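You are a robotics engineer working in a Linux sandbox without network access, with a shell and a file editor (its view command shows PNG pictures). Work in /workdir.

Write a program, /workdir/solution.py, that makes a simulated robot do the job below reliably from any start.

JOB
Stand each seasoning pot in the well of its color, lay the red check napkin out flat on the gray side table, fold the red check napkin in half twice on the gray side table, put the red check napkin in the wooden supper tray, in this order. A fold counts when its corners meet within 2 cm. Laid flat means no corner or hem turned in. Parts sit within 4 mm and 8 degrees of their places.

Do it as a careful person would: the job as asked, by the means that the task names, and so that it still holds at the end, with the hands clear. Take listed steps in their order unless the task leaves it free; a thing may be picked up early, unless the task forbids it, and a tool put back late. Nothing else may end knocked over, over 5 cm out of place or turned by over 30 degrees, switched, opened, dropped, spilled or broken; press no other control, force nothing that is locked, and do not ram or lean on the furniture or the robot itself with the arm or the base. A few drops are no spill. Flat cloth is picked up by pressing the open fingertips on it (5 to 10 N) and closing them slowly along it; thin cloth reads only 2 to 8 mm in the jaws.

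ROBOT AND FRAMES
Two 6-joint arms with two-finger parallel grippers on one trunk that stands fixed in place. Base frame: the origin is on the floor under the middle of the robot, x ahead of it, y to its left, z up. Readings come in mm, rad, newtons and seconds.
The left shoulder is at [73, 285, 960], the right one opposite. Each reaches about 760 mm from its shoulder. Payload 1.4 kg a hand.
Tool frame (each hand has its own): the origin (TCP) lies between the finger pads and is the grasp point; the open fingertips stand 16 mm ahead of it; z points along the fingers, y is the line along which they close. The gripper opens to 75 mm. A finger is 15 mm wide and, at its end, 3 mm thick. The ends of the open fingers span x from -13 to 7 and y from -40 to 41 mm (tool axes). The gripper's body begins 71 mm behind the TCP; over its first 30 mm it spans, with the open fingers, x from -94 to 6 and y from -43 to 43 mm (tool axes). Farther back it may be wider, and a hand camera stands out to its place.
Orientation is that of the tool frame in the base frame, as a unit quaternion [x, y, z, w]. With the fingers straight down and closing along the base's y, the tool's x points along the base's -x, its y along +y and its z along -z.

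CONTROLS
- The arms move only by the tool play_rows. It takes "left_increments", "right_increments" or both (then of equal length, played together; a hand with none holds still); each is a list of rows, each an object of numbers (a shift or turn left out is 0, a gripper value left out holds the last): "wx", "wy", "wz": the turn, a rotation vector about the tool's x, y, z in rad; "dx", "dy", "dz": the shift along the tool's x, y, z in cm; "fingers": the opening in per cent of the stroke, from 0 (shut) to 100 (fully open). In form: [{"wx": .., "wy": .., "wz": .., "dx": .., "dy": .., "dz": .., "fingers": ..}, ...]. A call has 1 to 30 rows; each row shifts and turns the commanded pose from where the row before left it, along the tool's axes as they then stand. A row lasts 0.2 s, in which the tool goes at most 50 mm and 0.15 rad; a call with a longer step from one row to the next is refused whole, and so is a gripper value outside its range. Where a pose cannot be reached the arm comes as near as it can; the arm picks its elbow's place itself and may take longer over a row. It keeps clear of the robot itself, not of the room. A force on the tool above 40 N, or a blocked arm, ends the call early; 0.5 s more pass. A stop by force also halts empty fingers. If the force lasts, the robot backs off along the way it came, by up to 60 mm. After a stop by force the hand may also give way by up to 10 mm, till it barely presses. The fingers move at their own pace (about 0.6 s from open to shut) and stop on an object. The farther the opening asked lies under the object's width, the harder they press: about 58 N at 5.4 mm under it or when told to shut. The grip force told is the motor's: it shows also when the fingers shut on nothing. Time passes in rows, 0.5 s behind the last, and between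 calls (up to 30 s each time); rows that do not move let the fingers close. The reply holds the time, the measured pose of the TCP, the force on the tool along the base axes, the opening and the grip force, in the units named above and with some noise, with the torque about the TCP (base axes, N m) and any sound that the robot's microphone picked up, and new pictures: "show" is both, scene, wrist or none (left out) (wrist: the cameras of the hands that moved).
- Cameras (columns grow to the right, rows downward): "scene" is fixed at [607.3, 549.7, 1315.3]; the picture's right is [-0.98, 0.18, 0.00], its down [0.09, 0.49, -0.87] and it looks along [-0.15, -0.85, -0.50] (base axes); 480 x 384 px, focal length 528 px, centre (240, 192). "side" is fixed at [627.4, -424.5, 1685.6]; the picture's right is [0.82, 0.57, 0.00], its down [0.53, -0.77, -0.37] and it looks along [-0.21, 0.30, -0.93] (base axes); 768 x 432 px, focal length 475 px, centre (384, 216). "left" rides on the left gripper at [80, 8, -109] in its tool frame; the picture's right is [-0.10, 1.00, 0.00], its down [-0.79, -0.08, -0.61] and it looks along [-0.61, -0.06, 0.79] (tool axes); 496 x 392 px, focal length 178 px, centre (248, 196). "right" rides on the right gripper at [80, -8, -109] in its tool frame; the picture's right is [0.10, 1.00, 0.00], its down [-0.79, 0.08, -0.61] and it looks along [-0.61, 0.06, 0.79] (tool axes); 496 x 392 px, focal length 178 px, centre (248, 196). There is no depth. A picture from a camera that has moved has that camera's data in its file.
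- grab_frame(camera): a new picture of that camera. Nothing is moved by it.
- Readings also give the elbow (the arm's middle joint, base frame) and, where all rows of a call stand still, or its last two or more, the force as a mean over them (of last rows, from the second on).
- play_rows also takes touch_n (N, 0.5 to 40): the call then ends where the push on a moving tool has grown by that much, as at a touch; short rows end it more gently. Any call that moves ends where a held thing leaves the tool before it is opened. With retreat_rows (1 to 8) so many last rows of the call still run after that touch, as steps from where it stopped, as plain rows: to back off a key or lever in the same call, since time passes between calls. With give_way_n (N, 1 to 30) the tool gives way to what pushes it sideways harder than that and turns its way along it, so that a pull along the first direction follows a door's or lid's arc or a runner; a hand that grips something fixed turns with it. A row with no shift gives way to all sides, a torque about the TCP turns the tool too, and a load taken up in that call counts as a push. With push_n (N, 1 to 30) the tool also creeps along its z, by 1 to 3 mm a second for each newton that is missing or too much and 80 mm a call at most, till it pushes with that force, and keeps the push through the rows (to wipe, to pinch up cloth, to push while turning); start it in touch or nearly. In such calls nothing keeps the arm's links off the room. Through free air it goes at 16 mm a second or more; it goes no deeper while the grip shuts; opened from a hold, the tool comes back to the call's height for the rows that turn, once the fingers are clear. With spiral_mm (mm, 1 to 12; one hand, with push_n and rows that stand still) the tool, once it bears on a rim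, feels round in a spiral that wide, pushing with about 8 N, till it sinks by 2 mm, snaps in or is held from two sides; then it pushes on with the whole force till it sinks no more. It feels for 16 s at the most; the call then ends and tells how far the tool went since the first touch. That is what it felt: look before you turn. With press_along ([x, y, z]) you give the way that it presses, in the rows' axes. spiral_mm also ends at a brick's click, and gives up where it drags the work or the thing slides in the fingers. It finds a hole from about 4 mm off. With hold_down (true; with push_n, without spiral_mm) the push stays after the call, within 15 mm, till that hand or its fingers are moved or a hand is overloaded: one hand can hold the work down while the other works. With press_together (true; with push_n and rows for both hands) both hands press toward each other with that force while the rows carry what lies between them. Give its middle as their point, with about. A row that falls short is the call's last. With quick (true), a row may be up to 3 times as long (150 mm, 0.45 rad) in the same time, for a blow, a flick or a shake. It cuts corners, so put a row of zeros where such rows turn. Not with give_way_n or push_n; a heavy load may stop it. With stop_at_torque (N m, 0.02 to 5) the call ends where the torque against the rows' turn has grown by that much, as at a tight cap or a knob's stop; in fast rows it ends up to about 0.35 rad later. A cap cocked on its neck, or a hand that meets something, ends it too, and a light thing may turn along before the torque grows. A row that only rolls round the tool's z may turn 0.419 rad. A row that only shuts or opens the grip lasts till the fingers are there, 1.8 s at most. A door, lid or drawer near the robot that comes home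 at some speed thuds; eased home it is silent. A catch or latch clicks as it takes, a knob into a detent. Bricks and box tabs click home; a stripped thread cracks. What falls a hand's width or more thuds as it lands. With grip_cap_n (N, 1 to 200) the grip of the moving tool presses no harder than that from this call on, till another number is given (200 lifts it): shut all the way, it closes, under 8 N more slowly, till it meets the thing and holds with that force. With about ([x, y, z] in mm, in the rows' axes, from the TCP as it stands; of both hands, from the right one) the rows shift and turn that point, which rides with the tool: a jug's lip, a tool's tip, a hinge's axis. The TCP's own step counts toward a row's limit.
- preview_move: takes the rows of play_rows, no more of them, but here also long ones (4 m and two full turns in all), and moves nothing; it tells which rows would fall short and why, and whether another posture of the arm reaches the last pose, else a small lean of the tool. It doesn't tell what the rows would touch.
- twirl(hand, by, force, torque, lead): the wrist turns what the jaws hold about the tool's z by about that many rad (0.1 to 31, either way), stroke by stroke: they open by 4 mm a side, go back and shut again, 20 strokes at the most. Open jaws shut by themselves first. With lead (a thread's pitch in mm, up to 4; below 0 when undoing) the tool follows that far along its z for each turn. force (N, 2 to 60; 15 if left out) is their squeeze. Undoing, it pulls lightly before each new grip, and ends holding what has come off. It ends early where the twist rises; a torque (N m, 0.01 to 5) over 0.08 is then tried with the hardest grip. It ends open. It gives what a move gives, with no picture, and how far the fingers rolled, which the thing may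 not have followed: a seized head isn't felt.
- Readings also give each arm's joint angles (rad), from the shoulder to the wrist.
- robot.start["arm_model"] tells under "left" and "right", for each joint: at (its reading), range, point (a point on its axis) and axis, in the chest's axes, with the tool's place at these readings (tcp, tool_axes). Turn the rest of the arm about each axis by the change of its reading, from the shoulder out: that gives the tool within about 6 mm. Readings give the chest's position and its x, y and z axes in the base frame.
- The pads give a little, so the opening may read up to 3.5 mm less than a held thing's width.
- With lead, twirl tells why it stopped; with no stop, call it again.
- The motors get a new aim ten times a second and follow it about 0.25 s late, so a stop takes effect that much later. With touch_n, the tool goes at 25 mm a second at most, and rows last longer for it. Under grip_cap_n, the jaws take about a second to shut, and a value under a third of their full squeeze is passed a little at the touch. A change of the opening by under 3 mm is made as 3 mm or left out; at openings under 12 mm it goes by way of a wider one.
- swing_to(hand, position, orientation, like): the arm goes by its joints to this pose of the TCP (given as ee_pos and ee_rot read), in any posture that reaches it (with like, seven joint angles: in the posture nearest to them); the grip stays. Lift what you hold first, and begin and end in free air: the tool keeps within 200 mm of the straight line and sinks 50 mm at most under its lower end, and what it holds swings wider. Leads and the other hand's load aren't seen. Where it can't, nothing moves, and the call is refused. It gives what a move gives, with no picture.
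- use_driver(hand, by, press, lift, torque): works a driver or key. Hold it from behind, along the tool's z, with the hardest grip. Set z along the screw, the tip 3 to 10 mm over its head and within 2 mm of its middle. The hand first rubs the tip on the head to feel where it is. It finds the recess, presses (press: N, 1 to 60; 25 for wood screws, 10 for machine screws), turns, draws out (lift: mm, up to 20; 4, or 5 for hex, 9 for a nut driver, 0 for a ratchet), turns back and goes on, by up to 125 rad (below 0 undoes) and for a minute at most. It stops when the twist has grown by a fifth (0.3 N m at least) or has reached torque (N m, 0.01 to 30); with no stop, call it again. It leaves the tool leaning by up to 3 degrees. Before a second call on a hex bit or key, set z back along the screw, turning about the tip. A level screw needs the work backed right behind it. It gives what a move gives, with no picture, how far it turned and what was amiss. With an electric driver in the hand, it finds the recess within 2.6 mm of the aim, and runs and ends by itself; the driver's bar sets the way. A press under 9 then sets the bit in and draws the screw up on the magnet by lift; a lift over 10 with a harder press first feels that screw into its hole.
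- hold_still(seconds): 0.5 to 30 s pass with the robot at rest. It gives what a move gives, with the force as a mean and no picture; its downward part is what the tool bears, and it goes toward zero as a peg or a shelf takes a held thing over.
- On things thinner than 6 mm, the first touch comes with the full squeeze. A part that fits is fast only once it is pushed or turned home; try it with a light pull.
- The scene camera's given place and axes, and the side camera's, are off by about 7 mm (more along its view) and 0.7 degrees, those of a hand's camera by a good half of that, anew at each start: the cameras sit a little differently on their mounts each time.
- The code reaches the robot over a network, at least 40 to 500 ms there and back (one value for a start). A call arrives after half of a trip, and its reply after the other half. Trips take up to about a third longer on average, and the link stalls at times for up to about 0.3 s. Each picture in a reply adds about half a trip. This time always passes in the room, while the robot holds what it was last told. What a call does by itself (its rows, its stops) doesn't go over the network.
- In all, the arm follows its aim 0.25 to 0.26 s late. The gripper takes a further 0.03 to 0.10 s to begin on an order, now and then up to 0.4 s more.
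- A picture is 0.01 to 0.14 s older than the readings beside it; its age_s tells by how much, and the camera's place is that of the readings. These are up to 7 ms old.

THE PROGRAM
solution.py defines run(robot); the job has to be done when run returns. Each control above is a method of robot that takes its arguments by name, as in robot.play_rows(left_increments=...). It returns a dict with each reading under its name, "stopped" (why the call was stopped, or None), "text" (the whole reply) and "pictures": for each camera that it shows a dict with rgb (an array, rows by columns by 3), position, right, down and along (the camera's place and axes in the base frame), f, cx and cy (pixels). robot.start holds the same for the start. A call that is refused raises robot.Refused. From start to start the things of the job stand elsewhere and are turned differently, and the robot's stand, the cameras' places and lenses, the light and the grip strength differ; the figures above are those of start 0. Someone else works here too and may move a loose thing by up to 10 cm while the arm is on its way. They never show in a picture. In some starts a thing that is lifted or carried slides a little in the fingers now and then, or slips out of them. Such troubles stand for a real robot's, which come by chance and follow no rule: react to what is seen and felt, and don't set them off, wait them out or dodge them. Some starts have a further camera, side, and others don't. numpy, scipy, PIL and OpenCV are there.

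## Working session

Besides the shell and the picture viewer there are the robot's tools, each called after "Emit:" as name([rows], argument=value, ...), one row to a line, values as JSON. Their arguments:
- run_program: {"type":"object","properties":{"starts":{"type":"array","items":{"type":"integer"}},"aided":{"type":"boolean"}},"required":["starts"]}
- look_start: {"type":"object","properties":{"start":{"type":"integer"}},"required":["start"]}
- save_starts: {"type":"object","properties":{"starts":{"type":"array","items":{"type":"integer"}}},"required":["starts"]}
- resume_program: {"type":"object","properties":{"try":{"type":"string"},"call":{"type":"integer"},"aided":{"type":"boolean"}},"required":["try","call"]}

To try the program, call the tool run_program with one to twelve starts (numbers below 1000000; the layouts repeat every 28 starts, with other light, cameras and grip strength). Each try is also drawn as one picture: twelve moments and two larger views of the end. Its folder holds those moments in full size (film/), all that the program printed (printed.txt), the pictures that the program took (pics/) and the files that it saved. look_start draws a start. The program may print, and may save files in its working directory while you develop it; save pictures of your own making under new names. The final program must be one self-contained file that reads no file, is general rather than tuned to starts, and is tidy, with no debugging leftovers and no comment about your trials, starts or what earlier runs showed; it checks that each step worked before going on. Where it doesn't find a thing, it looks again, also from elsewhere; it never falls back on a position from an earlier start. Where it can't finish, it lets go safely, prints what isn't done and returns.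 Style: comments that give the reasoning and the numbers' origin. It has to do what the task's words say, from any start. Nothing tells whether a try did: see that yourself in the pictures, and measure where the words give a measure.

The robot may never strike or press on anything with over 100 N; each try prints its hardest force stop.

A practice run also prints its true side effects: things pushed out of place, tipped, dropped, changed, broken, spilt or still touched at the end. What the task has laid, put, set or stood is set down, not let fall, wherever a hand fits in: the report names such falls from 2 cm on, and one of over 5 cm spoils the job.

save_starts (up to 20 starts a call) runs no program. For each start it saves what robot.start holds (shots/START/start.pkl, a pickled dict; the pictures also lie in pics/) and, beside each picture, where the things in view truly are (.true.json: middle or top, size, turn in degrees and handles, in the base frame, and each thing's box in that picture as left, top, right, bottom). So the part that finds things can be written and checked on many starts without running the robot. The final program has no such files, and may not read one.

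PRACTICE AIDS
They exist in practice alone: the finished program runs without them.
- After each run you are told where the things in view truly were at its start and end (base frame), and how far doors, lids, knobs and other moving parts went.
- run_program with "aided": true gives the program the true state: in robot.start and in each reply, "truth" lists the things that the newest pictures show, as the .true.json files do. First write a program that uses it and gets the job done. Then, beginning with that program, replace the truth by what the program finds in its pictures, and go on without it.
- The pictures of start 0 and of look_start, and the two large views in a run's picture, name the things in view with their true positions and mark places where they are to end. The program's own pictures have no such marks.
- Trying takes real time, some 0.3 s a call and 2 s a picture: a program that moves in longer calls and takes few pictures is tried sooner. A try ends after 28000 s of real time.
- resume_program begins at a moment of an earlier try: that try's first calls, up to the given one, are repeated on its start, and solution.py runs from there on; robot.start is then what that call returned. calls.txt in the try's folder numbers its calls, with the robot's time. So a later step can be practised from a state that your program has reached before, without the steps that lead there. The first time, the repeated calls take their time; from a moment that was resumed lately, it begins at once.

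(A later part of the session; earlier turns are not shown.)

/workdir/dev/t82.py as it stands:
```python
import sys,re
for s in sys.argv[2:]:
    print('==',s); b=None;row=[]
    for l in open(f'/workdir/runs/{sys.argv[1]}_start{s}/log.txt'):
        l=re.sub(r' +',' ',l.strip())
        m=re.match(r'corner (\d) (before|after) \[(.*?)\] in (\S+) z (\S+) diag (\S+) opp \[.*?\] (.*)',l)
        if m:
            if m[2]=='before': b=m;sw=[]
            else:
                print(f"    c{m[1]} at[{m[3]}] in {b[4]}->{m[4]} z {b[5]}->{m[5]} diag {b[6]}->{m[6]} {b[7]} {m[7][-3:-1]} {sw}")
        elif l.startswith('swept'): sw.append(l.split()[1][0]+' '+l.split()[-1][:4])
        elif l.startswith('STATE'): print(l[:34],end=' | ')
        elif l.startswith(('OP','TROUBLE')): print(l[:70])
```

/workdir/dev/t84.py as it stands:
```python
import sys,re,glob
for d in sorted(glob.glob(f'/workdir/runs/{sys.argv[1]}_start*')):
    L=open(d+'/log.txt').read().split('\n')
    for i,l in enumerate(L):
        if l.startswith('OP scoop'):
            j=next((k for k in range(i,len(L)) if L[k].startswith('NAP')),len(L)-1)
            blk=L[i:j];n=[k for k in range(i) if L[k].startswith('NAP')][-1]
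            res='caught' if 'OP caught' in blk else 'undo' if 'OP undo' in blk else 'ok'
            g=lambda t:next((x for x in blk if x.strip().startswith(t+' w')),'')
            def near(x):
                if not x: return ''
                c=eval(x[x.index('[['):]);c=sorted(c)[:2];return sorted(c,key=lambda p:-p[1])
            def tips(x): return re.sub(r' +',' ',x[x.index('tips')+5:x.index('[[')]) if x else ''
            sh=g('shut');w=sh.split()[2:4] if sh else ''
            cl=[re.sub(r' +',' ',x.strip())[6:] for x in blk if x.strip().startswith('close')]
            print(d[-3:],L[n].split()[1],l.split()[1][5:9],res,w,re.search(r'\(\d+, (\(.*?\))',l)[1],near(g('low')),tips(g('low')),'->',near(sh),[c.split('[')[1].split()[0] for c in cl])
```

```bash
cd /workdir; cat dev/t88.py; python3 dev/t88.py 128; python3 dev/t84.py 128 | cut -c1-200
```

```text
import sys,re,glob,numpy as np
for run in sys.argv[1:]:
  for d in sorted(glob.glob(f'/workdir/runs/{run}_start*')):
    L=open(d+'/log.txt').read().split('\n');up=None;last=''
    for i,l in enumerate(L):
        if l.startswith('OP') : last=l.split()[1]
        if l.strip().startswith('apex w'):
            c=np.array(eval(l[l.index('[['):]));up=np.argsort(-c[:,2])[:2];wide=abs(c[up[0],1]-c[up[1],1])>150
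            if wide: fold=1;up1=up
            else: fold=2
        if l.startswith('NAP') and up is not None and '[[' in l:
            c=np.array(eval(l[l.index('[['):l.index(']]')+2]),float)-[0,0,740];st=L[i+1].split()[1] if L[i+1].startswith('STATE') else 'bay'
            if st in('open','flat') and last!='scoopFolding': up=None;continue
            if fold==1:
                lo=[k for k in range(4) if k not in up]
                pairs=[(u,[k for k in lo if (k-u)%2][0]) for u in up]
                a=c[pairs[0][1]]-c[pairs[1][1]];a[2]=0;a/=np.linalg.norm(a)
                if a[1]-a[0]<0: a=-a;pairs=pairs[::-1]
                o=np.array([a[1],-a[0],0]);pr=pairs
                print(d[-3:],l.split()[1],last[:7],'F1 L/R (out,left,zup,zlo)',[[int((c[u]-c[k])@o),int((c[u]-c[k])@a),int(c[u,2]),int(c[k,2])] for u,k in pairs],'len',int(np.linalg.norm(c[pairs[0][0]]-c[pairs[1][0]])),int(np.linalg.norm(c[pairs[0][1]]-c[pairs[1][1]])))
            else:
                order=[pr[1][1],pr[1][0],pr[0][0],pr[0][1]]
                D=np.linalg.norm(c[:,None]-c[None],axis=2).max();Dxy=np.linalg.norm(c[:,None,:2]-c[None,:,:2],axis=2).max()
                print(d[-3:],l.split()[1],last[:7],'   F2 bottom..top',[(c[k]-c[order[0]]*[1,1,0]).astype(int).tolist() for k in order],'max',int(D),'xy',int(Dxy),'mean',int(np.linalg.norm(c-c.mean(0),axis=1).max()))
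176 op8 scoopFo F1 L/R (out,left,zup,zlo) [[-5, -18, 2, 1], [0, -2, 5, 4]] len 277 292
176 op15 scoopFo F1 L/R (out,left,zup,zlo) [[4, -16, 1, 1], [0, -6, 1, 1]] len 282 292
176 op17 turn F1 L/R (out,left,zup,zlo) [[2, -16, 1, 1], [2, -3, 2, 1]] len 276 289
176 op18 slide F1 L/R (out,left,zup,zlo) [[0, -9, -8, -20], [2, -3, 2, 1]] len 282 289
176 op19 scoopFo    F2 bottom..top [[0, 0, 1], [4, 1, 1], [18, 1, 6], [19, 3, 16]] max 24 xy 19 mean 13
177 op11 scoopFo F1 L/R (out,left,zup,zlo) [[-61, -102, 21, 1], [38, 30, 1, 5]] len 188 291
178 op7 scoopFo F1 L/R (out,left,zup,zlo) [[16, -4, 1, 1], [-4, -2, 17, 3]] len 282 284
178 op9 turn F1 L/R (out,left,zup,zlo) [[14, -3, 1, 1], [-6, 0, 18, 3]] len 280 282
178 op10 slide F1 L/R (out,left,zup,zlo) [[18, 0, -11, -14], [-7, 2, 20, 5]] len 287 288
178 op11 scoopFo    F2 bottom..top [[0, 0, 3], [-4, -3, 15], [54, -10, 4], [-63, -136, 6]] max 171 xy 171 mean 115
179 op7 scoopFo F1 L/R (out,left,zup,zlo) [[-4, -4, 2, 1], [-3, -1, 5, 4]] len 289 292
179 op9 turn F1 L/R (out,left,zup,zlo) [[-4, -3, 2, 1], [-2, 0, 5, 4]] len 287 290
179 op10 slide F1 L/R (out,left,zup,zlo) [[-3, -3, -3, -6], [-2, 0, 4, 4]] len 292 295
179 op11 scoopFo    F2 bottom..top [[0, 0, 2], [1, -2, 2], [12, -1, 2], [7, 4, 4]] max 12 xy 12 mean 7
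179 op13 spin    F2 bottom..top [[0, 0, 1], [2, 2, 2], [-5, 9, 2], [-8, 2, 4]] max 10 xy 10 mean 6
179 op14 tray    F2 bottom..top [[0, 0, 7], [1, 0, 8], [-1, -3, 10], [-9, -18, 10]] max 20 xy 20 mean 14
179 bay tray    F2 bottom..top [[0, 0, 7], [1, 0, 8], [-1, -3, 10], [-9, -18, 10]] max 20 xy 20 mean 14
180 op4 scoopFo F1 L/R (out,left,zup,zlo) [[-9, -4, 9, 1], [0, 0, 4, 3]] len 277 280
180 op6 turn F1 L/R (out,left,zup,zlo) [[-8, -3, 10, 1], [-2, 0, 4, 3]] len 275 278
180 op7 slide F1 L/R (out,left,zup,zlo) [[-8, 2, 3, -10], [-1, 0, 4, 3]] len 288 286
180 op8 scoopFo    F2 bottom..top [[0, 0, 1], [0, 0, 2], [4, -5, 2], [-2, 4, 9]] max 12 xy 10 mean 7
180 op10 spin    F2 bottom..top [[0, 0, 1], [1, 0, 2], [6, 5, 2], [-5, -3, 9]] max 15 xy 13 mean 8
180 op11 tray    F2 bottom..top [[0, 0, 7], [1, 1, 8], [9, 3, 8], [6, -14, 14]] max 18 xy 17 mean 12
180 bay tray    F2 bottom..top [[0, 0, 7], [1, 1, 8], [9, 3, 8], [6, -14, 14]] max 18 xy 17 mean 12
184 op5 scoopFo F1 L/R (out,left,zup,zlo) [[-3, 0, 11, 4], [0, -3, 7, 1]] len 286 284
184 op7 turn F1 L/R (out,left,zup,zlo) [[-2, 0, 11, 5], [0, -3, 5, 1]] len 281 278
184 op8 slide F1 L/R (out,left,zup,zlo) [[-1, 2, 3, -7], [1, -1, 5, 1]] len 290 287
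184 op9 scoopFo    F2 bottom..top [[0, 0, 1], [4, 2, 2], [6, 10, 2], [2, 13, 7]] max 14 xy 13 mean 7
185 op7 scoopFo F1 L/R (out,left,zup,zlo) [[11, -12, 1, 1], [5, -4, 1, 1]] len 282 290
185 op9 turn F1 L/R (out,left,zup,zlo) [[10, -12, 1, 1], [5, -3, 1, 1]] len 280 289
185 op10 slide F1 L/R (out,left,zup,zlo) [[7, 0, -21, -28], [5, -4, 1, 1]] len 281 277
185 op11 slide F1 L/R (out,left,zup,zlo) [[8, -6, 2, 2], [3, -3, 1, 1]] len 285 288
185 op12 slide F1 L/R (out,left,zup,zlo) [[5, -3, -4, -10], [3, -3, 1, 1]] len 291 291
185 op13 slide F1 L/R (out,left,zup,zlo) [[5, -7, 2, 1], [3, -4, 1, 1]] len 288 291
185 op14 slide F1 L/R (out,left,zup,zlo) [[3, -5, -2, -9], [3, -4, 1, 1]] len 290 291
185 op15 scoopFo    F2 bottom..top [[0, 0, 1], [3, 5, 1], [3, 4, 14], [-29, -3, 10]] max 34 xy 32 mean 23
185 op17 spin    F2 bottom..top [[0, 0, 1], [-4, 3, 1], [-5, 4, 11], [-5, -19, 20]] max 29 xy 23 mean 19
185 op18 tray    F2 bottom..top [[0, 0, 7], [-3, 1, 7], [-2, 0, 17], [-4, -31, 26]] max 37 xy 32 mean 26
185 bay tray    F2 bottom..top [[0, 0, 7], [-3, 1, 7], [-2, 0, 17], [-4, -31, 26]] max 37 xy 32 mean 26
186 op7 scoopFo F1 L/R (out,left,zup,zlo) [[19, -14, 4, 1], [2, -11, 3, 1]] len 284 287
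186 op9 turn F1 L/R (out,left,zup,zlo) [[18, -13, 4, 1], [1, -11, 4, 1]] len 284 285
186 op10 slide F1 L/R (out,left,zup,zlo) [[18, -7, 4, -10], [1, -12, 5, 1]] len 285 280
186 op11 undo F1 L/R (out,left,zup,zlo) [[22, -14, 4, 1], [1, -13, 5, 1]] len 284 284
186 op12 slide F1 L/R (out,left,zup,zlo) [[20, -4, 4, -12], [3, -12, 5, 1]] len 289 281
186 op13 undo F1 L/R (out,left,zup,zlo) [[24, -14, 4, 1], [3, -12, 5, 1]] len 285 286
186 op14 slide F1 L/R (out,left,zup,zlo) [[22, -4, 4, -12], [3, -12, 4, 1]] len 289 281
186 op15 undo F1 L/R (out,left,zup,zlo) [[25, -14, 4, 1], [3, -12, 5, 1]] len 285 286
186 op22 scoopFo F1 L/R (out,left,zup,zlo) [[-56, -14, 12, 1], [-35, 16, 51, 1]] len 265 292
187 op12 scoopFo F1 L/R (out,left,zup,zlo) [[4, -6, 7, 1], [-1, -7, 2, 2]] len 285 283
176 op5 Open ok ['1.7', '1.9'] (-36, 0) [[-272, 472, -3], [-263, 189, -14]] [-242.7 457.6 -6.4] [-247.7 212.4 -5.4]  -> [[-261, 468, 25], [-265, 193, 24]] ['-0.5', '-2.7']
176 op7 Fold ok ['1.9', '1.5'] (-36, 0) [[-263, 440, 7], [-275, 163, -8]] [-244.1 435.7 -5.4] [-245.7 187.8 -5.6]  -> [[-254, 432, 15], [-267, 164, 27]] ['0.5', '-2.3']
176 op12 Open ok ['1.7', '1.9'] (-36, 0) [[-275, 470, -10], [-264, 184, -14]] [-244.6 463.4 -5.8] [-245.2 213.4 -5.5]  -> [[-264, 463, 27], [-268, 193, 24]] ['-0.7', '-2.5']
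176 op14 Fold ok ['1.9', '1.5'] (-36, 0) [[-271, 447, 4], [-275, 162, -6]] [-243.6 438. -4.8] [-244.2 188. -6.1]  -> [[-257, 428, 18], [-262, 165, 29]] ['0.5', '-1.5']
176 op18 Fold ok ['2.6', '2.2'] (-36, 0) [[-271, 396, -9], [-272, 395, -26]] [-246.6 386.8 -5.2] [-242. 283.1 -5.3]  -> [[-255, 395, 11], [-266, 394, 29]] ['1.', '0.']
177 op7 Hem ok ['1.9', '1.3'] (-21, 0) [[-238, 387, 15], [-264, 187, -12]] [-233.8 418. -6.9] [-236. 215.1 -6.6]  -> [[-215, 426, 38], [-264, 193, 15]] ['-0.6', '0.5']
177 op9 Fold ok ['1.7', '1.7'] (-21, 0) [[-272, 454, -3], [-269, 172, -6]] [-232.9 438.2 -7. ] [-235.7 192.5 -7.6]  -> [[-253, 455, 28], [-255, 174, 28]] ['1.5', '0.7']
177 op15 Open undo ['8.6', '0.0'] (-21, 10) [[-227, 429, 1], [-266, 164, -17]] [-239.7 406.5 -6.5] [-238.8 193.4 -6.5]  -> [[-237, 425, 2], [-267, 168, -19]] ['2.2', '0.5']
177 op17 Open ok ['2.1', '2.3'] (-21, 0) [[-234, 461, 1], [-264, 197, -14]] [-235.5 422.6 -6.7] [-239. 225. -6.6]  -> [[-240, 459, 1], [-249, 200, 15]] ['1.5', '0.']
177 op19 Open ok ['1.7', '1.7'] (-21, 10) [[-275, 455, -1], [-270, 171, -11]] [-239. 437. -7.4] [-239.2 198.8 -6.5]  -> [[-245, 454, 23], [-259, 197, 1]] ['0.5', '0.7']
177 op21 Open undo ['1.9', '0.0'] (-21, 0) [[-275, 446, 3], [-254, 163, -16]] [-237.7 432.3 -6.8] [-240.4 188.8 -7.6]  -> [[-262, 450, 5], [-253, 161, -16]] ['0.8', '-0.7']
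177 op23 Fold undo ['2.1', '0.0'] (-21, 0) [[-276, 452, -4], [-255, 165, -16]] [-242.9 439.7 -6.8] [-240.7 185.9 -6.5]  -> [[-254, 448, 14], [-255, 164, -16]] ['-0.5', '-0.3']
178 op6 Fold ok ['1.7', '1.7'] (-28, 0) [[-274, 454, 6], [-264, 176, -14]] [-236. 437.4 -7.8] [-236.5 191.1 -8.4]  -> [[-258, 456, 29], [-268, 179, 30]] ['1.5', '2.']
178 op10 Fold ok ['2.3', '2.3'] (-25, 0) [[-276, 406, -11], [-276, 387, -14]] [-242. 388.1 -7.4] [-230.4 285. -6.8]  -> [[-265, 407, 33], [-277, 378, -13]] ['2.5', '4.']
178 op14 Open ok ['1.5', '1.7'] (-28, 0) [[-270, 455, 4], [-272, 169, 2]] [-238.4 438.2 -8.9] [-239. 190. -9.]  -> [[-257, 451, 28], [-253, 176, 29]] ['1.7', '2.']
178 op16 Open ok ['1.7', '1.5'] (-28, 0) [[-248, 434, 21], [-270, 167, -6]] [-237.6 435.2 -9.5] [-235.5 191. -8.3]  -> [[-251, 427, 12], [-259, 170, 31]] ['1.5', '1.']
178 op18 Open ok ['1.5', '1.7'] (-28, 0) [[-266, 457, -8], [-269, 166, 1]] [-237. 437.8 -8.3] [-236.5 188. -8.4]  -> [[-256, 451, 27], [-258, 178, 32]] ['2.3', '2.5']
178 op20 Open ok ['2.1', '1.5'] (-28, 0) [[-257, 442, 10], [-269, 163, -4]] [-236.8 437.7 -8.1] [-235.9 187.5 -7.9]  -> [[-251, 432, 13], [-257, 167, 30]] ['2.3', '2.5']
179 op4 Open ok ['1.6', '1.8'] (-25, 0) [[-272, 455, -3], [-269, 169, -17]] [-234.3 436.6 -8.4] [-247.4 193.8 -8.9]  -> [[-259, 445, 34], [-272, 177, 28]] ['3.5', '-1.5']
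179 op6 Fold ok ['1.6', '1.6'] (-28, 0) [[-269, 454, 2], [-265, 169, -10]] [-236.1 437.2 -8.8] [-241.3 186.5 -8.6]  -> [[-254, 451, 26], [-261, 171, 25]] ['4.', '-1.5']
179 op10 Fold ok ['2.1', '2.1'] (-28, 0) [[-275, 417, -6], [-271, 414, -3]] [-237.5 394.8 -9.3] [-242.4 285.4 -9.5]  -> [[-259, 414, 30], [-259, 411, 31]] ['4.3', '-1.5']
180 op3 Fold ok ['1.5', '1.5'] (-28, 0) [[-277, 449, -11], [-270, 173, -9]] [-243.9 432. -8.9] [-239.8 188.2 -10.4]  -> [[-262, 449, 26], [-261, 174, 23]] ['-3.5', '-2.7']
180 op7 Fold ok ['2.0', '2.4'] (-28, 0) [[-278, 418, -10], [-281, 410, 3]] [-244.6 391.9 -8.5] [-241.3 285.6 -7.8]  -> [[-266, 417, 26], [-264, 410, 30]] ['-1.5', '-1.5']
181 op12 Hem ok ['2.1', '1.8'] (-28, 0) [[-279, 377, -4], [-272, 197, 8]] [-236.9 412.2 -11. ] [-241.2 218.5 -9.7]  -> [[-276, 379, 12], [-256, 200, 30]] ['3.5', '-2.3']
181 op15 Open ok ['1.5', '1.8'] (-28, 0) [[-271, 457, -1], [-269, 172, 7]] [-238.6 438.9 -9.5] [-242.4 191.8 -9.9]  -> [[-257, 450, 23], [-261, 181, 29]] ['2.', '-2.']
181 op17 Open ok ['1.5', '1.5'] (-28, 0) [[-253, 439, 15], [-270, 168, -8]] [-238.4 437.8 -9.3] [-240.9 189.7 -9.5]  -> [[-241, 430, 1], [-260, 171, 28]] ['3.5', '-1.5']
182 op3 Open ok ['1.9', '1.6'] (-28, 0) [[-272, 453, -1], [-270, 170, -4]] [-238.1 435.3 -10.2] [-237.6 191.4 -9.5]  -> [[-262, 443, 30], [-257, 172, 28]] ['2.5', '0.3']
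182 op5 Open ok ['1.6', '1.8'] (-28, 0) [[-268, 458, -8], [-252, 194, 17]] [-238.7 436.9 -10. ] [-240.3 190.9 -9.7]  -> [[-259, 451, 30], [-231, 208, 1]] ['2.5', '0.7']
182 op7 Open ok ['1.6', '1.6'] (-28, 0) [[-272, 456, -6], [-273, 166, -5]] [-237.8 436.7 -9.7] [-241. 188.7 -10.1]  -> [[-260, 447, 28], [-260, 170, 31]] ['2.5', '0.5']
182 op9 Open ok ['1.5', '1.6'] (-25, 0) [[-266, 457, -5], [-237, 202, 10]] [-235.5 436.9 -8. ] [-240.9 216.1 -8.9]  -> [[-256, 451, 28], [-230, 200, 1]] ['2.5', '0.5']
182 op11 Hem ok ['1.6', '2.2'] (-28, 0) [[-273, 454, -6], [-272, 168, -4]] [-239.7 436.8 -9.1] [-240.9 190.8 -9.7]  -> [[-263, 448, 27], [-265, 173, 21]] ['2.5', '0.5']
182 op13 Open ok ['1.5', '1.8'] (-25, 0) [[-266, 442, -6], [-237, 188, 16]] [-236.3 422.7 -8.9] [-236.9 173.8 -8.9]  -> [[-256, 435, 28], [-239, 189, 1]] ['2.', '1.2']
182 op15 Open ok ['1.8', '2.2'] (-25, 0) [[-273, 456, -7], [-269, 169, -8]] [-236.7 435.8 -8.1] [-241.4 191.4 -9.3]  -> [[-263, 440, 37], [-262, 178, 3]] ['3.3', '0.5']
182 op17 Open ok ['1.5', '1.9'] (-25, 0) [[-268, 444, -5], [-234, 189, 10]] [-238.4 423.7 -7.8] [-236.7 174.9 -9.4]  -> [[-258, 437, 28], [-231, 190, 1]] ['2.5', '0.8']
182 op19 Open ok ['1.6', '1.9'] (-25, 0) [[-271, 456, -4], [-268, 167, -12]] [-235.4 436.6 -8.6] [-246. 189. -9.]  -> [[-259, 444, 31], [-261, 171, 0]] ['2.5', '-0.3']
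182 op21 Hem ok ['1.6', '1.6'] (-28, 0) [[-268, 443, -5], [-240, 186, 15]] [-237.5 424.5 -9.6] [-240. 202.6 -9.6]  -> [[-259, 435, 29], [-232, 185, 1]] ['2.5', '0.3']
182 op23 Open ok ['1.6', '1.9'] (-25, 0) [[-272, 458, -6], [-267, 169, -14]] [-236.5 439.1 -8.9] [-245.7 190.2 -8.9]  -> [[-259, 446, 32], [-249, 170, 1]] ['2.5', '-0.3']
182 op25 Open ok ['1.6', '1.9'] (-28, 0) [[-268, 442, -8], [-234, 189, 15]] [-237.3 421.8 -10. ] [-234.7 176.4 -10.5]  -> [[-260, 433, 30], [-223, 192, 1]] ['2.5', '0.5']
182 op27 Open undo ['1.6', '0.0'] (-25, 0) [[-272, 458, -7], [-265, 168, -14]] [-237.7 438.2 -8.3] [-246.4 189. -8.5]  -> [[-260, 447, 29], [-266, 169, -14]] ['1.5', '0.3']
183 op5 Hem ok ['2.1', '1.6'] (-28, 0) [[-270, 415, -6], [-272, 179, -1]] [-237.3 426.1 -8.9] [-241.2 203.8 -10. ]  -> [[-256, 410, 26], [-265, 182, 29]] ['3.7', '-0.7']
183 op8 Hem ok ['2.1', '1.8'] (-28, 0) [[-221, 392, 15], [-274, 192, -2]] [-241.2 411.5 -8.9] [-242.6 212. -10.3]  -> [[-229, 393, 2], [-265, 191, 24]] ['4.5', '0.']
183 op10 Open ok ['2.1', '1.8'] (-25, 0) [[-270, 411, -5], [-275, 181, -6]] [-240.7 421.7 -10.4] [-243.7 206.4 -9.9]  -> [[-258, 405, 23], [-264, 183, 27]] ['4.2', '-1.']
183 op12 Hem ok ['2.1', '2.1'] (-25, 0) [[-243, 408, 25], [-277, 196, -8]] [-240.4 413.5 -8.5] [-245.7 219.1 -8. ]  -> [[-254, 413, 13], [-275, 213, 39]] ['2.', '-0.5']
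183 op14 Open ok ['2.3', '1.6'] (-28, 0) [[-269, 413, -3], [-274, 179, -6]] [-237.8 423.9 -10.1] [-243.1 202.5 -10.1]  -> [[-256, 406, 23], [-266, 183, 28]] ['3.5', '-0.5']
183 op16 Hem ok ['2.6', '2.1'] (-28, 0) [[-264, 409, 18], [-271, 187, -4]] [-234.6 424.1 -10.5] [-238.3 207.4 -9.7]  -> [[-235, 401, 10], [-262, 194, 36]] ['3.7', '-0.3']
183 op18 Open ok ['1.8', '1.6'] (-28, 0) [[-269, 410, -3], [-270, 179, -6]] [-236.8 420.8 -9.3] [-241.9 205.2 -10.1]  -> [[-256, 407, 24], [-264, 184, 25]] ['4.5', '-1.']
183 op20 Hem ok ['2.1', '1.8'] (-28, 0) [[-259, 417, 16], [-274, 193, -5]] [-240.4 410.1 -9.9] [-242.5 216.5 -10.3]  -> [[-255, 413, 16], [-264, 192, 25]] ['3.5', '-0.3']
184 op4 Fold ok ['1.6', '1.8'] (-36, 0) [[-273, 475, 1], [-270, 190, -10]] [-239.9 459.3 -5.3] [-244.1 207. -5. ]  -> [[-260, 472, 27], [-263, 194, 26]] ['0.5', '0.5']
184 op8 Fold ok ['2.1', '2.1'] (-36, 0) [[-272, 414, -7], [-274, 412, 3]] [-240.3 394.2 -5.6] [-239.8 287.2 -5.8]  -> [[-263, 410, 30], [-263, 407, 34]] ['2.5', '2.5']
184 op18 Hem ok ['2.3', '1.8'] (-36, 0) [[-265, 409, -12], [-270, 181, -10]] [-242.2 421.6 -5.5] [-242.9 204. -6. ]  -> [[-255, 413, 17], [-263, 188, 32]] ['1.6', '1.']
185 op4 Open ok ['1.8', '1.8'] (-28, 0) [[-268, 454, -10], [-270, 166, -1]] [-242.1 437.2 -9.6] [-242.5 188.1 -10.1]  -> [[-259, 448, 30], [-261, 173, 27]] ['-1.', '-2.5']
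185 op6 Fold ok ['1.8', '1.8'] (-28, 0) [[-273, 454, 8], [-275, 166, -1]] [-243.4 438.1 -9.9] [-243. 184.3 -9.4]  -> [[-258, 421, 23], [-260, 168, 25]] ['-1.5', '-2.5']
185 op14 Fold ok ['2.2', '2.2'] (-25, 0) [[-271, 408, -2], [-276, 404, -9]] [-241.8 392.3 -8.8] [-242.5 286.4 -8.3]  -> [[-264, 403, 31], [-250, 403, 1]] ['-0.2', '-2.5']
186 op4 Hem ok ['1.7', '1.7'] (-25, 0) [[-253, 456, 34], [-271, 197, -3]] [-237. 464. -8.3] [-243.6 219.4 -8.8]  -> [[-253, 480, 20], [-260, 197, 24]] ['1.', '-1.']
186 op6 Fold ok ['1.7', '2.0'] (-25, 0) [[-273, 453, -2], [-273, 171, -2]] [-236.8 440. -8.7] [-238.3 190.1 -9.5]  -> [[-259, 437, 33], [-262, 175, 32]] ['1.5', '0.3']
186 op10 Fold undo ['1.7', '2.4'] (-28, 0) [[-268, 374, 4], [-273, 355, -10]] [-236. 353.8 -9.5] [-236.1 250.2 -10.4]  -> [[-255, 370, 25], [-278, 348, -1]] ['3.2', '0.9']
186 op12 Fold undo ['0.0', '1.7'] (-28, 0) [[-270, 375, 4], [-273, 354, -12]] [-238.3 357.1 -9.1] [-240.6 249.8 -9.4]  -> [[-215, 374, 5], [-280, 348, -4]] ['3.3', '0.5']
186 op14 Fold undo ['0.0', '1.7'] (-21, 0) [[-271, 376, 4], [-274, 353, -12]] [-239.7 358.2 -9.4] [-242.1 251.8 -10.1]  -> [[-215, 375, 5], [-281, 348, -4]] ['2.5', '0.5']
186 op19 Open ok ['1.7', '1.7'] (-25, 0) [[-268, 480, -2], [-269, 188, -1]] [-236.4 459.6 -9.2] [-240.7 212.2 -9.1]  -> [[-255, 472, 29], [-256, 192, 30]] ['1.5', '-1.3']
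186 op21 Fold ok ['1.7', '1.7'] (-25, 0) [[-274, 452, -5], [-270, 171, -11]] [-238.6 439.4 -9. ] [-240.7 190.4 -9. ]  -> [[-261, 436, 33], [-265, 183, 34]] ['1.3', '0.5']
187 op7 Hem ok ['2.4', '1.7'] (-28, 0) [[-258, 412, 14], [-264, 178, -1]] [-231.8 418. -10.6] [-240.1 205.3 -9.8]  -> [[-244, 404, 20], [-256, 181, 24]] ['6.4', '0.5']
187 op9 Open ok ['1.7', '1.7'] (-25, 0) [[-273, 449, -5], [-265, 169, -7]] [-234.8 433.1 -9.8] [-238.9 192.5 -9.7]  -> [[-260, 440, 34], [-258, 175, 27]] ['7.', '0.5']
187 op11 Fold ok ['1.7', '1.7'] (-28, 0) [[-263, 456, -5], [-268, 168, -2]] [-234.4 437.8 -10.7] [-240.5 190.1 -9.9]  -> [[-256, 448, 29], [-259, 172, 25]] ['6.7', '0.5']
```

```bash
cd /workdir; for s in 179 180 185; do echo == $s; grep -B3 -A10 "OP tray" runs/128_start$s/log.txt | grep -v align| cut -c1-260; done; echo; grep -n -v align runs/128_start180/log.txt | sed -n 1,45p | cut -c1-200
```

```text
== 179
NAP op13 view 104 [[-190, 328, 744], [-182, 326, 741], [-180, 328, 742], [-187, 335, 742]] 0.27 758.0 sides [8, 9, 3, 10] t 1152.3 real 1354 call 0
STATE square 10.344080432788601 [86] folds 2 area 0.25 steps 1 -58
OP tray -54.01694566886875 244.88384651097604 -58.6194450049779 (7, array([ 27., -69., 772.]), [(32, 20), (32, 23), (45, 37), (20, 32), (0, 28), (0, 28), (0, 32), (0, 32), (-5, 19), (-5, 19)])
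   pressed right [-55.3 245.8] (32, 20) [0.8 0.  1. ] tilts [-0.] [0.15, 0.07, 0.04]
   w 2.3
   pinched w 74.9 2.3 tips [-323.3  702.8  244.4] [-57.4 260.5   5.2] [[-185, 301, 4], [-179, 304, 1], [-178, 305, 1], [-186, 310, 2]]
   in w 74.9 2.3 tips [-323.3  702.7  244.4] [ 22.8 -50.2   8.1] [[-63, 67, 10], [-54, 88, 7], [-53, 87, 8], [-56, 83, 10]]
NAP op14 view 108 [[-67, 71, 750], [-58, 89, 747], [-57, 89, 748], [-59, 86, 750]] 0.26 765.0 sides [17, 20, 1, 4] t 1207.2 real 1427 call 0
NAP bay view 110 [[-67, 71, 750], [-58, 89, 747], [-57, 89, 748], [-59, 86, 750]] 0.26 765.0 sides [17, 20, 1, 4] t 1218.5 real 1434 call 0
   bay 77 0.259 1.0
   bay 77 0.259 1.0
== 180
NAP op10 view 134 [[-156, 370, 742], [-161, 365, 742], [-162, 365, 741], [-167, 362, 749]] 0.26 757.0 sides [15, 7, 1, 10] t 954.7 real 1111 call 0
STATE square 15.297058540778355 [81] folds 2 area 0.24 steps 1 -90
OP tray -87.87582528755253 231.1821700359586 -89.30282641818309 (9, array([ 27., -69., 772.]), [(0, 12), (0, 17), (44, 37), (19, 32), (-1, 28), (-1, 28), (-1, 28), (-1, 32), (-6, 19), (-6, 19)])
   pressed right [-89.9 230.8] (0, 12) [ 0.   0.3 -1.9] tilts [ 0.5 -0.2] [0.14, 0.14, 0.04]
   w 7.1
   pinched w 75.0 7.1 tips [-333.2  703.7  244.6] [-89.2 247.2   2.3] [[-157, 367, 2], [-162, 363, 2], [-162, 362, 1], [-166, 357, 7]]
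   in w 75.0 2.4 tips [-333.2  703.7  244.6] [ 27.1 -67.2  19. ] [[-19, 81, 8], [-26, 80, 8], [-27, 79, 7], [-21, 64, 14]]
NAP op11 view 138 [[-21, 82, 748], [-29, 80, 748], [-30, 79, 747], [-24, 65, 754]] 0.26 769.0 sides [18, 8, 2, 17] t 1007.0 real 1197 call 0
NAP bay view 140 [[-21, 82, 748], [-29, 80, 748], [-30, 79, 747], [-24, 65, 754]] 0.26 769.0 sides [18, 8, 2, 17] t 1017.5 real 1204 call 0
   bay 57 0.275 0.988
   bay 57 0.275 0.988
== 185
NAP op17 view 120 [[-165, 362, 741], [-161, 359, 741], [-166, 340, 760], [-166, 363, 751]] 0.26 760.0 sides [10, 5, 27, 25] t 1161.7 real 1439 call 0
STATE square 29.086079144497972 [86] folds 2 area 0.25 steps 1 -97
OP tray -104.02705121433583 222.4807728993703 -97.5569086944366 (10, array([ 27., -69., 772.]), [(-7, 12), (-7, 17), (46, 37), (21, 32), (1, 28), (1, 28), (1, 28), (1, 32), (-5, 19), (-5, 19)])
   pressed right [-105.2  223.1] (-7, 12) [0.7 0.7 0.7] tilts [0.3 0. ] [0.2, -0.03, 0.05]
   w 2.4
   pinched w 75.0 2.4 tips [-318.4  653.8  244.9] [-101.5  239.1    4.9] [[-160, 364, 1], [-156, 361, 1], [-160, 336, 19], [-160, 365, 9]]
   in w 75.0 2.4 tips [-318.5  653.8  244.9] [ 24.7 -55.8  10.3] [[-49, 83, 7], [-46, 83, 7], [-49, 51, 26], [-48, 82, 16]]
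NAP op18 view 124 [[-53, 85, 747], [-50, 84, 747], [-54, 53, 766], [-52, 84, 757]] 0.25 766.0 sides [10, 3, 37, 32] t 1206.9 real 1516 call 0
NAP bay view 126 [[-53, 85, 747], [-50, 84, 747], [-54, 53, 766], [-52, 84, 757]] 0.25 766.0 sides [10, 3, 37, 32] t 1216.1 real 1522 call 0
   bay 73 0.26 1.0
   bay 73 0.26 1.0

1:survey {'green': [479.0, -211.0], 'red': [307.0, -457.0], 'black': [333.0, -212.0], 'white': [352.0, -394.0]}
2:plan green [(0, 0), (0, 0)]
3:hover green true off [-0.8  0.5 -2.5] tilt 0 tray [ 3.1 -8.1]
4:   foot 753.8 [0.7, -0.7, 0.1]
5:   foot 747.4 [0.3, 0.8, 5.1]
6:done green True True 84.3
7:plan black [(0, 0), (0, 0)]
8:   STOP ['right'] stopped in row 6 (right hand): the held thing left the tool; the commanded pose is now the 97.3
9:done black True False 99.7
10:survey {'red': [306.0, -458.0], 'black': [262.0, -64.0], 'white': [352.0, -397.0]}
11:plan white [(0, 0), (0, 0)]
12:hover white true off [ 0.2 -0.5 -1.5] tilt 0 tray [ 2.  -7.2]
13:   foot 753.2 [-1.4, -0.9, -0.2]
14:   foot 746.0 [-0.3, 0.5, 1.8]
15:done white True True 143.2
16:plan red [(0, 0), (-15, 0)]
17:hover red true off [ 1.2  0.2 -1.5] tilt 0 tray [ 2.3 -7.8]
18:   foot 754.8 [0.4, -1.4, 0.3]
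19:   foot 745.7 [-0.9, -0.1, 4.4]
20:done red True True 170.1
21:plan black [(60, 8), (90, 8)]
22:done black False False 177.9
23:survey {}
24:survey {}
25:survey {}
26:survey {}
27:survey {}
28:survey {}
29:survey {}
30:CLOTH
33:NAP op0 view 85 [[-117, 305, 745], [-63, 244, 741], [-20, 274, 741], [-78, 463, 753]] 0.21 799.0 sides [163, 82, 52, 198] t 316.3 real 336 call 0
34:STATE open 0.21 [12, 4, 4] folds None area 0.24 steps 1 None
35:   options [(82, 'Sp', 151), (82, 'Sp', 134), (81, 'Sp', 97), (80, 'Sp', 161), (80, 'Sp', 5), (80, 'Sp', 149), (79, 'Sp', 179)] best 79 whim 0
36:OP heap 151 82 313 [[-44.0, 428.0], [-59.0, 265.0]]
37:   pressed left [-44.2 428. ] (24, 12) [ 0.2 -0.6 -0.6] tilts [-0.3  0.2] [-0.12, -0.05, 0.02]
38:   pinched [ 0.6 -0.8  0.8] w 0.0 t 331.6
39:   pressed left [-44.2 428. ] (24, 12) [-1.1 -0.2 -0.6] tilts [0.2] [-0.17, -0.08, 0.0]
40:   pinched [ 1.3 -4.7  0.7] w 2.0 t 345.2
41:   pressed right [-58.7 264.6] (-21, 12) [1.  0.1 1.9] tilts [-0.2] [-0.08, 0.06, 0.02]
42:   pinched [ 2.2 -2.   5.3] w 6.1 t 359.1
43:   taut 225 214 2.0 2.9
46:NAP op1 view 89 [[-182, 223, 752], [-135, 180, 742], [-43, 312, 741], [-136, 426, 743]] 0.3 790.0 sides [208, 64, 161, 147] t 412.8 real 509 call 0
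47:STATE open 0.3 [17, 14, 9] folds None area 0.3 steps 2 None
48:   options [(230, 'Sp', 41), (176, 'Sp', -42), (171, 'Sp', -41), (144, 'Sp', -42), (144, 'Sp', 47), (136, 'Sp', 48), (134, 'Sp', 48)] best 217 whim 15
49:OP hem 41 236 313 [[-87.0, 334.0], [-150.0, 418.0]]
```

```bash
cd /workdir; for s in 177 178 181 182 183 187; do python3 dev/t82.py 128 $s | cut -c1-130; done; cat dev/t85.py
```

```text
== 177
STATE open 0.24 [20, 10, 7] folds  | OP heap 167 77 313 [[-9.0, 404.0], [20.0, 252.0]]
STATE open 0.27 [38, 18, 4] folds  | OP hem 26 247 313 [[-92.0, 322.0], [-156.0, 411.0]]
STATE open 0.62 [194, 6] folds Non | OP hem 61 262 313 [[-28.0, 399.0], [-118.0, 445.0]]
STATE open 0.69 [249, 4] folds Non | OP hem 17 241 313 [[49.0, 318.0], [39.0, 422.0]]
STATE open 0.55 [188] folds None a | OP heap 9 88 313 [[2.0, 359.0], [-98.0, 214.0]]
STATE open 0.41 [89, 24, 6] folds  | OP wide 61 329 313 [[-38.0, 367.0], [-190.0, 446.0]]
STATE open 0.79 [236, 30, 4] folds | OP slide [[-234.0, 376.0], [-233.0, 188.0]] None
STATE open 0.84 [247, 32] folds No | OP scoopHem [[-271.0, 419.0], [-274.0, 214.0]] (147, (-21, 0), [(-90, 
STATE open 0.97 [354] folds 0 area | OP slide [[-244.0, 476.0], [-260.0, 234.0]] None
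STATE flat 282.02304870347035 [360 | OP scoopFolding [[-272.0, 438.0], [-273.0, 193.0]] (73, (-21, 0), [(-9
TROUBLE the left hand has no way to [436. -27. 805.]
STATE open 0.39 [84, 8, 6] folds N | OP hem 3 329 313 [[-54.0, 252.0], [-47.0, 395.0]]
STATE open 0.77 [288] folds None a | OP slide [[-115.0, 501.0], [-229.0, 277.0]] None
STATE open 0.9 [340] folds 0 area  | OP slide [[-262.0, 444.0], [-273.0, 195.0]] None
STATE open 0.86 [325] folds None a | OP slide [[-220.0, 438.0], [-227.0, 190.0]] None
STATE open 0.9 [348] folds 0 area  | OP scoopOpenSheet [[-279.0, 407.0], [-277.0, 194.0]] (174, (-21, 10), 
OP undo
STATE open 0.89 [338] folds 0 area | OP slide [[-235.0, 414.0], [-242.0, 191.0]] None
STATE open 0.91 [348] folds 0 area | OP scoopOpenSheet [[-275.0, 423.0], [-276.0, 225.0]] (155, (-21, 0), [
STATE open 0.92 [331] folds 0 area | OP slide [[-220.0, 488.0], [-237.0, 246.0]] None
STATE open 0.92 [343] folds 0 area | OP scoopOpenSheet [[-276.0, 437.0], [-277.0, 199.0]] (196, (-21, 10), 
STATE open 0.94 [343] folds 0 area | OP slide [[-213.0, 464.0], [-233.0, 212.0]] None
STATE open 0.93 [342] folds 0 area | OP scoopOpenSheet [[-276.0, 432.0], [-278.0, 189.0]] (163, (-21, 0), [
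OP undo
STATE flat 263.6740411948055 [355] | OP slide [[-243.0, 435.0], [-237.0, 180.0]] None
STATE flat 249.8219365868418 [340] | OP scoopFolding [[-279.0, 441.0], [-278.0, 186.0]] (75, (-21, 0), [(-9
OP undo
== 178
STATE open 0.24 [13, 8, 4] folds N | OP heap 162 80 313 [[2.0, 434.0], [-18.0, 276.0]]
STATE open 0.37 [85, 7, 6] folds N | OP heap 51 87 313 [[-169.0, 403.0], [-82.0, 252.0]]
STATE open 0.34 [58, 10, 8] folds  | OP hem -40 234 313 [[-146.0, 206.0], [-71.0, 285.0]]
STATE open 0.51 [124, 13, 8] folds | OP wide 99 334 313 [[-34.0, 410.0], [-199.0, 411.0]]
STATE open 0.79 [293] folds None a | OP wide 92 582 313 [[16.0, 421.0], [-161.0, 417.0]]
STATE flat 283.46957508699234 [360 | OP slide [[-215.0, 441.0], [-236.0, 192.0]] None
STATE flat 278.93547640986793 [359 | OP scoopFolding [[-274.0, 437.0], [-274.0, 191.0]] (61, (-28, 0), [(-9
STATE strip 16.76305461424021 [173 | OP turn 87
STATE strip 16.186414056238647 [17 | OP slide [[-253.0, 393.0], [-256.0, 290.0]] None
STATE strip 18.35755975068582 [174 | OP scoopFolding [[-281.0, 388.0], [-272.0, 285.0]] (72, (-25, 0), [(-9
STATE open 0.28 [34, 13, 10] folds | OP hem 8 178 313 [[-60.0, 263.0], [-69.0, 349.0]]
STATE open 0.56 [135, 18, 4] folds | OP wide 86 337 313 [[4.0, 373.0], [-181.0, 390.0]]
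STATE open 0.92 [353] folds 0 area | OP slide [[-221.0, 432.0], [-207.0, 185.0]] None
STATE open 0.96 [355] folds 0 area | OP scoopOpenSheet [[-276.0, 438.0], [-278.0, 190.0]] (69, (-28, 0), [(
STATE open 0.96 [359] folds 0 area | OP slide [[-241.0, 443.0], [-244.0, 193.0]] None
STATE open 0.97 [359] folds 0 area | OP scoopOpenSheet [[-276.0, 435.0], [-273.0, 191.0]] (65, (-28, 0), [(
STATE open 0.95 [359] folds 0 area | OP slide [[-245.0, 453.0], [-249.0, 198.0]] None
STATE open 0.99 [360] folds 0 area | OP scoopOpenSheet [[-275.0, 438.0], [-275.0, 188.0]] (68, (-28, 0), [(
STATE open 0.97 [360] folds 0 area | OP slide [[-244.0, 440.0], [-246.0, 186.0]] None
STATE open 0.98 [360] folds 0 area | OP scoopOpenSheet [[-275.0, 437.0], [-274.0, 188.0]] (66, (-28, 0), [(
== 181
STATE open 0.23 [25, 6, 4] folds N | OP heap -105 85 313 [[41.0, 474.0], [10.0, 306.0]]
STATE open 0.27 [24, 14, 10] folds | OP hem -31 285 313 [[-174.0, 195.0], [-96.0, 321.0]]
OP miss
STATE open 0.27 [20, 6, 6] folds N | OP heap -123 74 313 [[-137.0, 363.0], [-191.0, 225.0]]
STATE open 0.19 [9, 7, 6] folds No | OP hem -16 317 313 [[-150.0, 214.0], [-113.0, 361.0]]
OP miss
STATE open 0.21 [24, 10, 6] folds  | OP heap -103 58 313 [[-147.0, 382.0], [-156.0, 265.0]]
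STATE open 0.17 [19, 8, 6] folds N | OP hem -21 257 313 [[-150.0, 244.0], [-129.0, 377.0]]
STATE open 0.49 [155, 3] folds Non | OP heap 7 121 313 [[13.0, 426.0], [-6.0, 184.0]]
STATE open 0.31 [70, 4, 4] folds N | OP hem 40 284 313 [[-78.0, 328.0], [-161.0, 429.0]]
STATE open 0.8 [289, 4] folds None | OP slide [[-180.0, 432.0], [-243.0, 232.0]] None
STATE open 0.85 [305, 6] folds Non | OP wide -88 587 313 [[-221.0, 203.0], [-39.0, 216.0]]
STATE open 0.76 [269, 8] folds Non | OP hem 1 370 313 [[44.0, 185.0], [47.0, 330.0]]
STATE open 0.71 [250] folds None a | OP slide [[-243.0, 421.0], [-241.0, 225.0]] None
STATE open 0.73 [259] folds None a | OP scoopHem [[-275.0, 412.0], [-275.0, 218.0]] (58, (-28, 0), [(-90, 4
STATE open 0.8 [209, 57] folds Non | OP wide -93 596 313 [[-198.0, 214.0], [-13.0, 210.0]]
STATE open 0.94 [360] folds 0 area | OP slide [[-230.0, 428.0], [-211.0, 179.0]] None
STATE open 0.97 [360, 1] folds 0 a | OP scoopOpenSheet [[-276.0, 438.0], [-277.0, 192.0]] (61, (-28, 0), [(
STATE open 0.98 [360] folds 0 area | OP slide [[-255.0, 426.0], [-241.0, 177.0]] None
STATE open 0.99 [360] folds 0 area | OP scoopOpenSheet [[-277.0, 437.0], [-274.0, 190.0]] (61, (-28, 0), [(
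== 182
STATE open 0.28 [6, 4, 4] folds No | OP heap 176 91 313 [[102.0, 456.0], [11.0, 298.0]]
STATE open 0.45 [142, 4] folds Non | OP wide -26 364 313 [[-153.0, 195.0], [-58.0, 338.0]]
STATE open 0.94 [350] folds 0 area | OP slide [[-228.0, 396.0], [-224.0, 151.0]] None
STATE open 0.95 [358] folds 0 area | OP scoopOpenSheet [[-276.0, 435.0], [-273.0, 192.0]] (66, (-28, 0), [(
STATE open 0.98 [360] folds 0 area | OP slide [[-246.0, 446.0], [-248.0, 195.0]] None
STATE open 1.0 [360] folds 0 area  | OP scoopOpenSheet [[-276.0, 436.0], [-276.0, 191.0]] (67, (-28, 0), [(
STATE open 0.98 [357] folds 0 area | OP slide [[-242.0, 442.0], [-246.0, 188.0]] None
STATE open 0.97 [356] folds 0 area | OP scoopOpenSheet [[-275.0, 437.0], [-277.0, 189.0]] (67, (-28, 0), [(
STATE open 0.99 [354] folds 0 area | OP slide [[-250.0, 439.0], [-248.0, 190.0]] None
STATE open 0.98 [354] folds 0 area | OP scoopOpenSheet [[-274.0, 436.0], [-278.0, 216.0]] (65, (-25, 0), [(
STATE open 1.0 [356] folds 0 area  | OP slide [[-244.0, 437.0], [-247.0, 186.0]] None
STATE open 0.97 [355] folds 0 area | OP scoopHem [[-277.0, 437.0], [-277.0, 191.0]] (68, (-28, 0), [(-90, 4
STATE open 0.96 [355] folds 0 area | OP slide [[-246.0, 428.0], [-233.0, 205.0]] None
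STATE open 0.96 [355] folds 0 area | OP scoopOpenSheet [[-274.0, 423.0], [-274.0, 174.0]] (72, (-25, 0), [(
STATE open 0.97 [356] folds 0 area | OP slide [[-244.0, 418.0], [-241.0, 166.0]] None
STATE open 0.98 [355] folds 0 area | OP scoopOpenSheet [[-276.0, 436.0], [-278.0, 192.0]] (69, (-25, 0), [(
STATE open 0.98 [351] folds 0 area | OP slide [[-249.0, 434.0], [-242.0, 210.0]] None
STATE open 0.97 [352] folds 0 area | OP scoopOpenSheet [[-277.0, 424.0], [-274.0, 175.0]] (72, (-25, 0), [(
STATE open 0.97 [355] folds 0 area | OP slide [[-242.0, 425.0], [-242.0, 171.0]] None
STATE open 0.96 [353] folds 0 area | OP scoopOpenSheet [[-274.0, 437.0], [-282.0, 189.0]] (71, (-25, 0), [(
STATE open 0.98 [353] folds 0 area | OP slide [[-249.0, 439.0], [-247.0, 216.0]] None
STATE open 0.97 [353] folds 0 area | OP scoopHem [[-275.0, 425.0], [-276.0, 202.0]] (68, (-28, 0), [(-90, 4
STATE open 0.96 [356] folds 0 area | OP slide [[-242.0, 434.0], [-251.0, 180.0]] None
STATE open 0.96 [352] folds 0 area | OP scoopOpenSheet [[-275.0, 438.0], [-282.0, 190.0]] (71, (-25, 0), [(
STATE open 0.96 [352] folds 0 area | OP slide [[-248.0, 440.0], [-248.0, 218.0]] None
STATE open 0.99 [353] folds 0 area | OP scoopOpenSheet [[-276.0, 422.0], [-271.0, 177.0]] (69, (-28, 0), [(
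STATE open 0.99 [357] folds 0 area | OP slide [[-244.0, 428.0], [-243.0, 174.0]] None
STATE open 0.96 [352] folds 0 area | OP scoopOpenSheet [[-275.0, 438.0], [-283.0, 189.0]] (71, (-25, 0), [(
OP undo
== 183
STATE open 0.23 [19, 8, 4] folds N | OP heap -141 78 313 [[7.0, 433.0], [0.0, 278.0]]
STATE open 0.27 [27, 11, 9] folds  | OP heap 146 79 313 [[-167.0, 404.0], [-169.0, 247.0]]
STATE open 0.26 [25, 18, 9] folds  | OP heap 10 62 313 [[-178.0, 367.0], [-128.0, 253.0]]
STATE open 0.34 [60, 8] folds None | OP wide -29 303 313 [[-171.0, 182.0], [-89.0, 334.0]]
STATE open 0.84 [311] folds None a | OP slide [[-234.0, 381.0], [-212.0, 163.0]] None
STATE open 0.85 [305] folds None a | OP scoopHem [[-276.0, 426.0], [-276.0, 204.0]] (67, (-28, 0), [(-90, 4
STATE open 0.86 [285] folds None a | OP wide -4 365 313 [[37.0, 231.0], [45.0, 417.0]]
STATE open 0.86 [271, 4] folds Non | OP slide [[-239.0, 367.0], [-234.0, 163.0]] None
STATE open 0.85 [292] folds None a | OP scoopHem [[-276.0, 413.0], [-277.0, 212.0]] (69, (-28, 0), [(-90, 4
STATE open 0.85 [311] folds None a | OP slide [[-236.0, 442.0], [-241.0, 218.0]] None
STATE open 0.87 [315] folds 0 area | OP scoopOpenSheet [[-280.0, 422.0], [-278.0, 206.0]] (71, (-25, 0), [(
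STATE open 0.88 [287] folds None a | OP slide [[-247.0, 402.0], [-247.0, 200.0]] None
STATE open 0.88 [287] folds None a | OP scoopHem [[-277.0, 414.0], [-282.0, 219.0]] (73, (-25, 0), [(-90, 3
STATE open 0.85 [303] folds None a | OP slide [[-243.0, 426.0], [-221.0, 203.0]] None
STATE open 0.88 [313] folds 0 area | OP scoopOpenSheet [[-277.0, 424.0], [-278.0, 203.0]] (68, (-28, 0), [(
STATE open 0.87 [285] folds None a | OP slide [[-239.0, 412.0], [-245.0, 197.0]] None
STATE open 0.88 [287] folds None a | OP scoopHem [[-270.0, 424.0], [-274.0, 207.0]] (64, (-28, 0), [(-90, 3
STATE open 0.87 [311] folds 0 area | OP slide [[-241.0, 428.0], [-232.0, 208.0]] None
STATE open 0.87 [313] folds 0 area | OP scoopOpenSheet [[-277.0, 421.0], [-276.0, 205.0]] (68, (-28, 0), [(
STATE open 0.88 [289] folds None a | OP slide [[-245.0, 401.0], [-246.0, 200.0]] None
STATE open 0.88 [287] folds None a | OP scoopHem [[-276.0, 410.0], [-278.0, 216.0]] (69, (-28, 0), [(-90, 4
STATE open 0.84 [304] folds None a | OP hem -3 400 313 [[38.0, 252.0], [35.0, 389.0]]
== 187
STATE open 0.2 [21, 9] folds None  | OP heap -173 77 313 [[-40.0, 384.0], [-26.0, 231.0]]
STATE open 0.29 [66, 8] folds None | OP hem -29 279 313 [[-161.0, 216.0], [-95.0, 341.0]]
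STATE open 0.27 [37, 20, 4] folds  | OP hem -2 226 313 [[17.0, 272.0], [25.0, 401.0]]
STATE open 0.27 [29, 27] folds Non | OP heap -58 76 313 [[-29.0, 410.0], [23.0, 267.0]]
STATE open 0.38 [47, 42, 12] folds | OP hem -48 341 313 [[-169.0, 212.0], [-46.0, 306.0]]
STATE open 0.7 [175, 46, 4] folds  | OP wide 102 596 313 [[-15.0, 450.0], [-195.0, 410.0]]
STATE open 0.85 [296, 1] folds Non | OP slide [[-220.0, 429.0], [-232.0, 210.0]] None
STATE open 0.87 [302] folds None a | OP scoopHem [[-273.0, 418.0], [-276.0, 204.0]] (77, (-28, 0), [(-90, 4
STATE open 0.89 [332, 4] folds 0 a | OP slide [[-223.0, 459.0], [-246.0, 208.0]] None
STATE open 0.92 [347] folds 0 area | OP scoopOpenSheet [[-277.0, 433.0], [-275.0, 192.0]] (76, (-25, 0), [(
STATE flat 279.2328777203716 [357] | OP slide [[-250.0, 445.0], [-248.0, 189.0]] None
STATE flat 284.1496084811661 [357] | OP scoopFolding [[-276.0, 438.0], [-277.0, 189.0]] (62, (-28, 0), [(-9
STATE open 0.47 [86, 36, 10] folds | OP wide -2 594 313 [[-87.0, 230.0], [-93.0, 412.0]]
STATE open 0.47 [133, 23] folds No | OP wide 5 479 313 [[38.0, 213.0], [36.0, 399.0]]
STATE open 0.45 [131, 4] folds Non | OP wide 5 247 313 [[46.0, 218.0], [39.0, 405.0]]
# t85.py run start:op ... : orthophoto of these states (right hand views only) with true corners
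from lib import *
import re
ims=[];lab=[];res=1/float(sys.argv[2])
for a in sys.argv[3:]:
    run,s,op=([sys.argv[1]]+a.split(':'))[-3:];d=f'/workdir/runs/{run}_start{s}'
    l=[l for l in open(d+'/log.txt') if l.startswith(f'NAP op{op} ')][0];n=int(l.split()[3])
    vs=[load_view(g) for k in range(n-2,n+1) for g in glob.glob(f'{d}/views/{k:03d}_r*.pkl')]
    t=vs[0].d['tray']
    X,Y=np.meshgrid(np.arange(t[0]+130,t[0]-295,-res),np.arange(t[1]+510,t[1]+120,-res),indexing='ij');Q=np.stack([X,Y,0*X+742],-1)
    w=np.array([(sample(v.free,v.project(Q))>.99)*(unit(v.camera[0]-Q)[...,2]+.01)/np.linalg.norm(v.camera[0]-Q,axis=2) for v in vs])
    I=np.array([sample(v.image,v.project(Q)) for v in vs]);im=np.take_along_axis(I,w.argmax(0)[None,...,None],0)[0]
    im=bgr(im*200/np.percentile(im[...,0],97)).copy()
    nn=vs[-1].truth.get('red check napkin')
    for i,c in enumerate(nn['own_corners'] if nn else []):
        u,v=int((t[1]+510-c[1])/res),int((t[0]+130-c[0]-3)/res);cv2.circle(im,(u,v),2,(0,255,0),-1);cv2.putText(im,f'{i}:{c[2]-740:.0f}',(u+3,v),0,.4,(0,255,0))
    ims.append(im);lab.append(a)
mont(ims,cols=int(1700/ims[0].shape[1]),labels=lab)
```

```bash
cd /workdir/dev; python3 t85.py 128 0.95 182:4 182:5 182:6 182:7 182:8 182:10 182:12 182:14 178:15 178:17 178:19 181:16
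```

```text
(no output)
```

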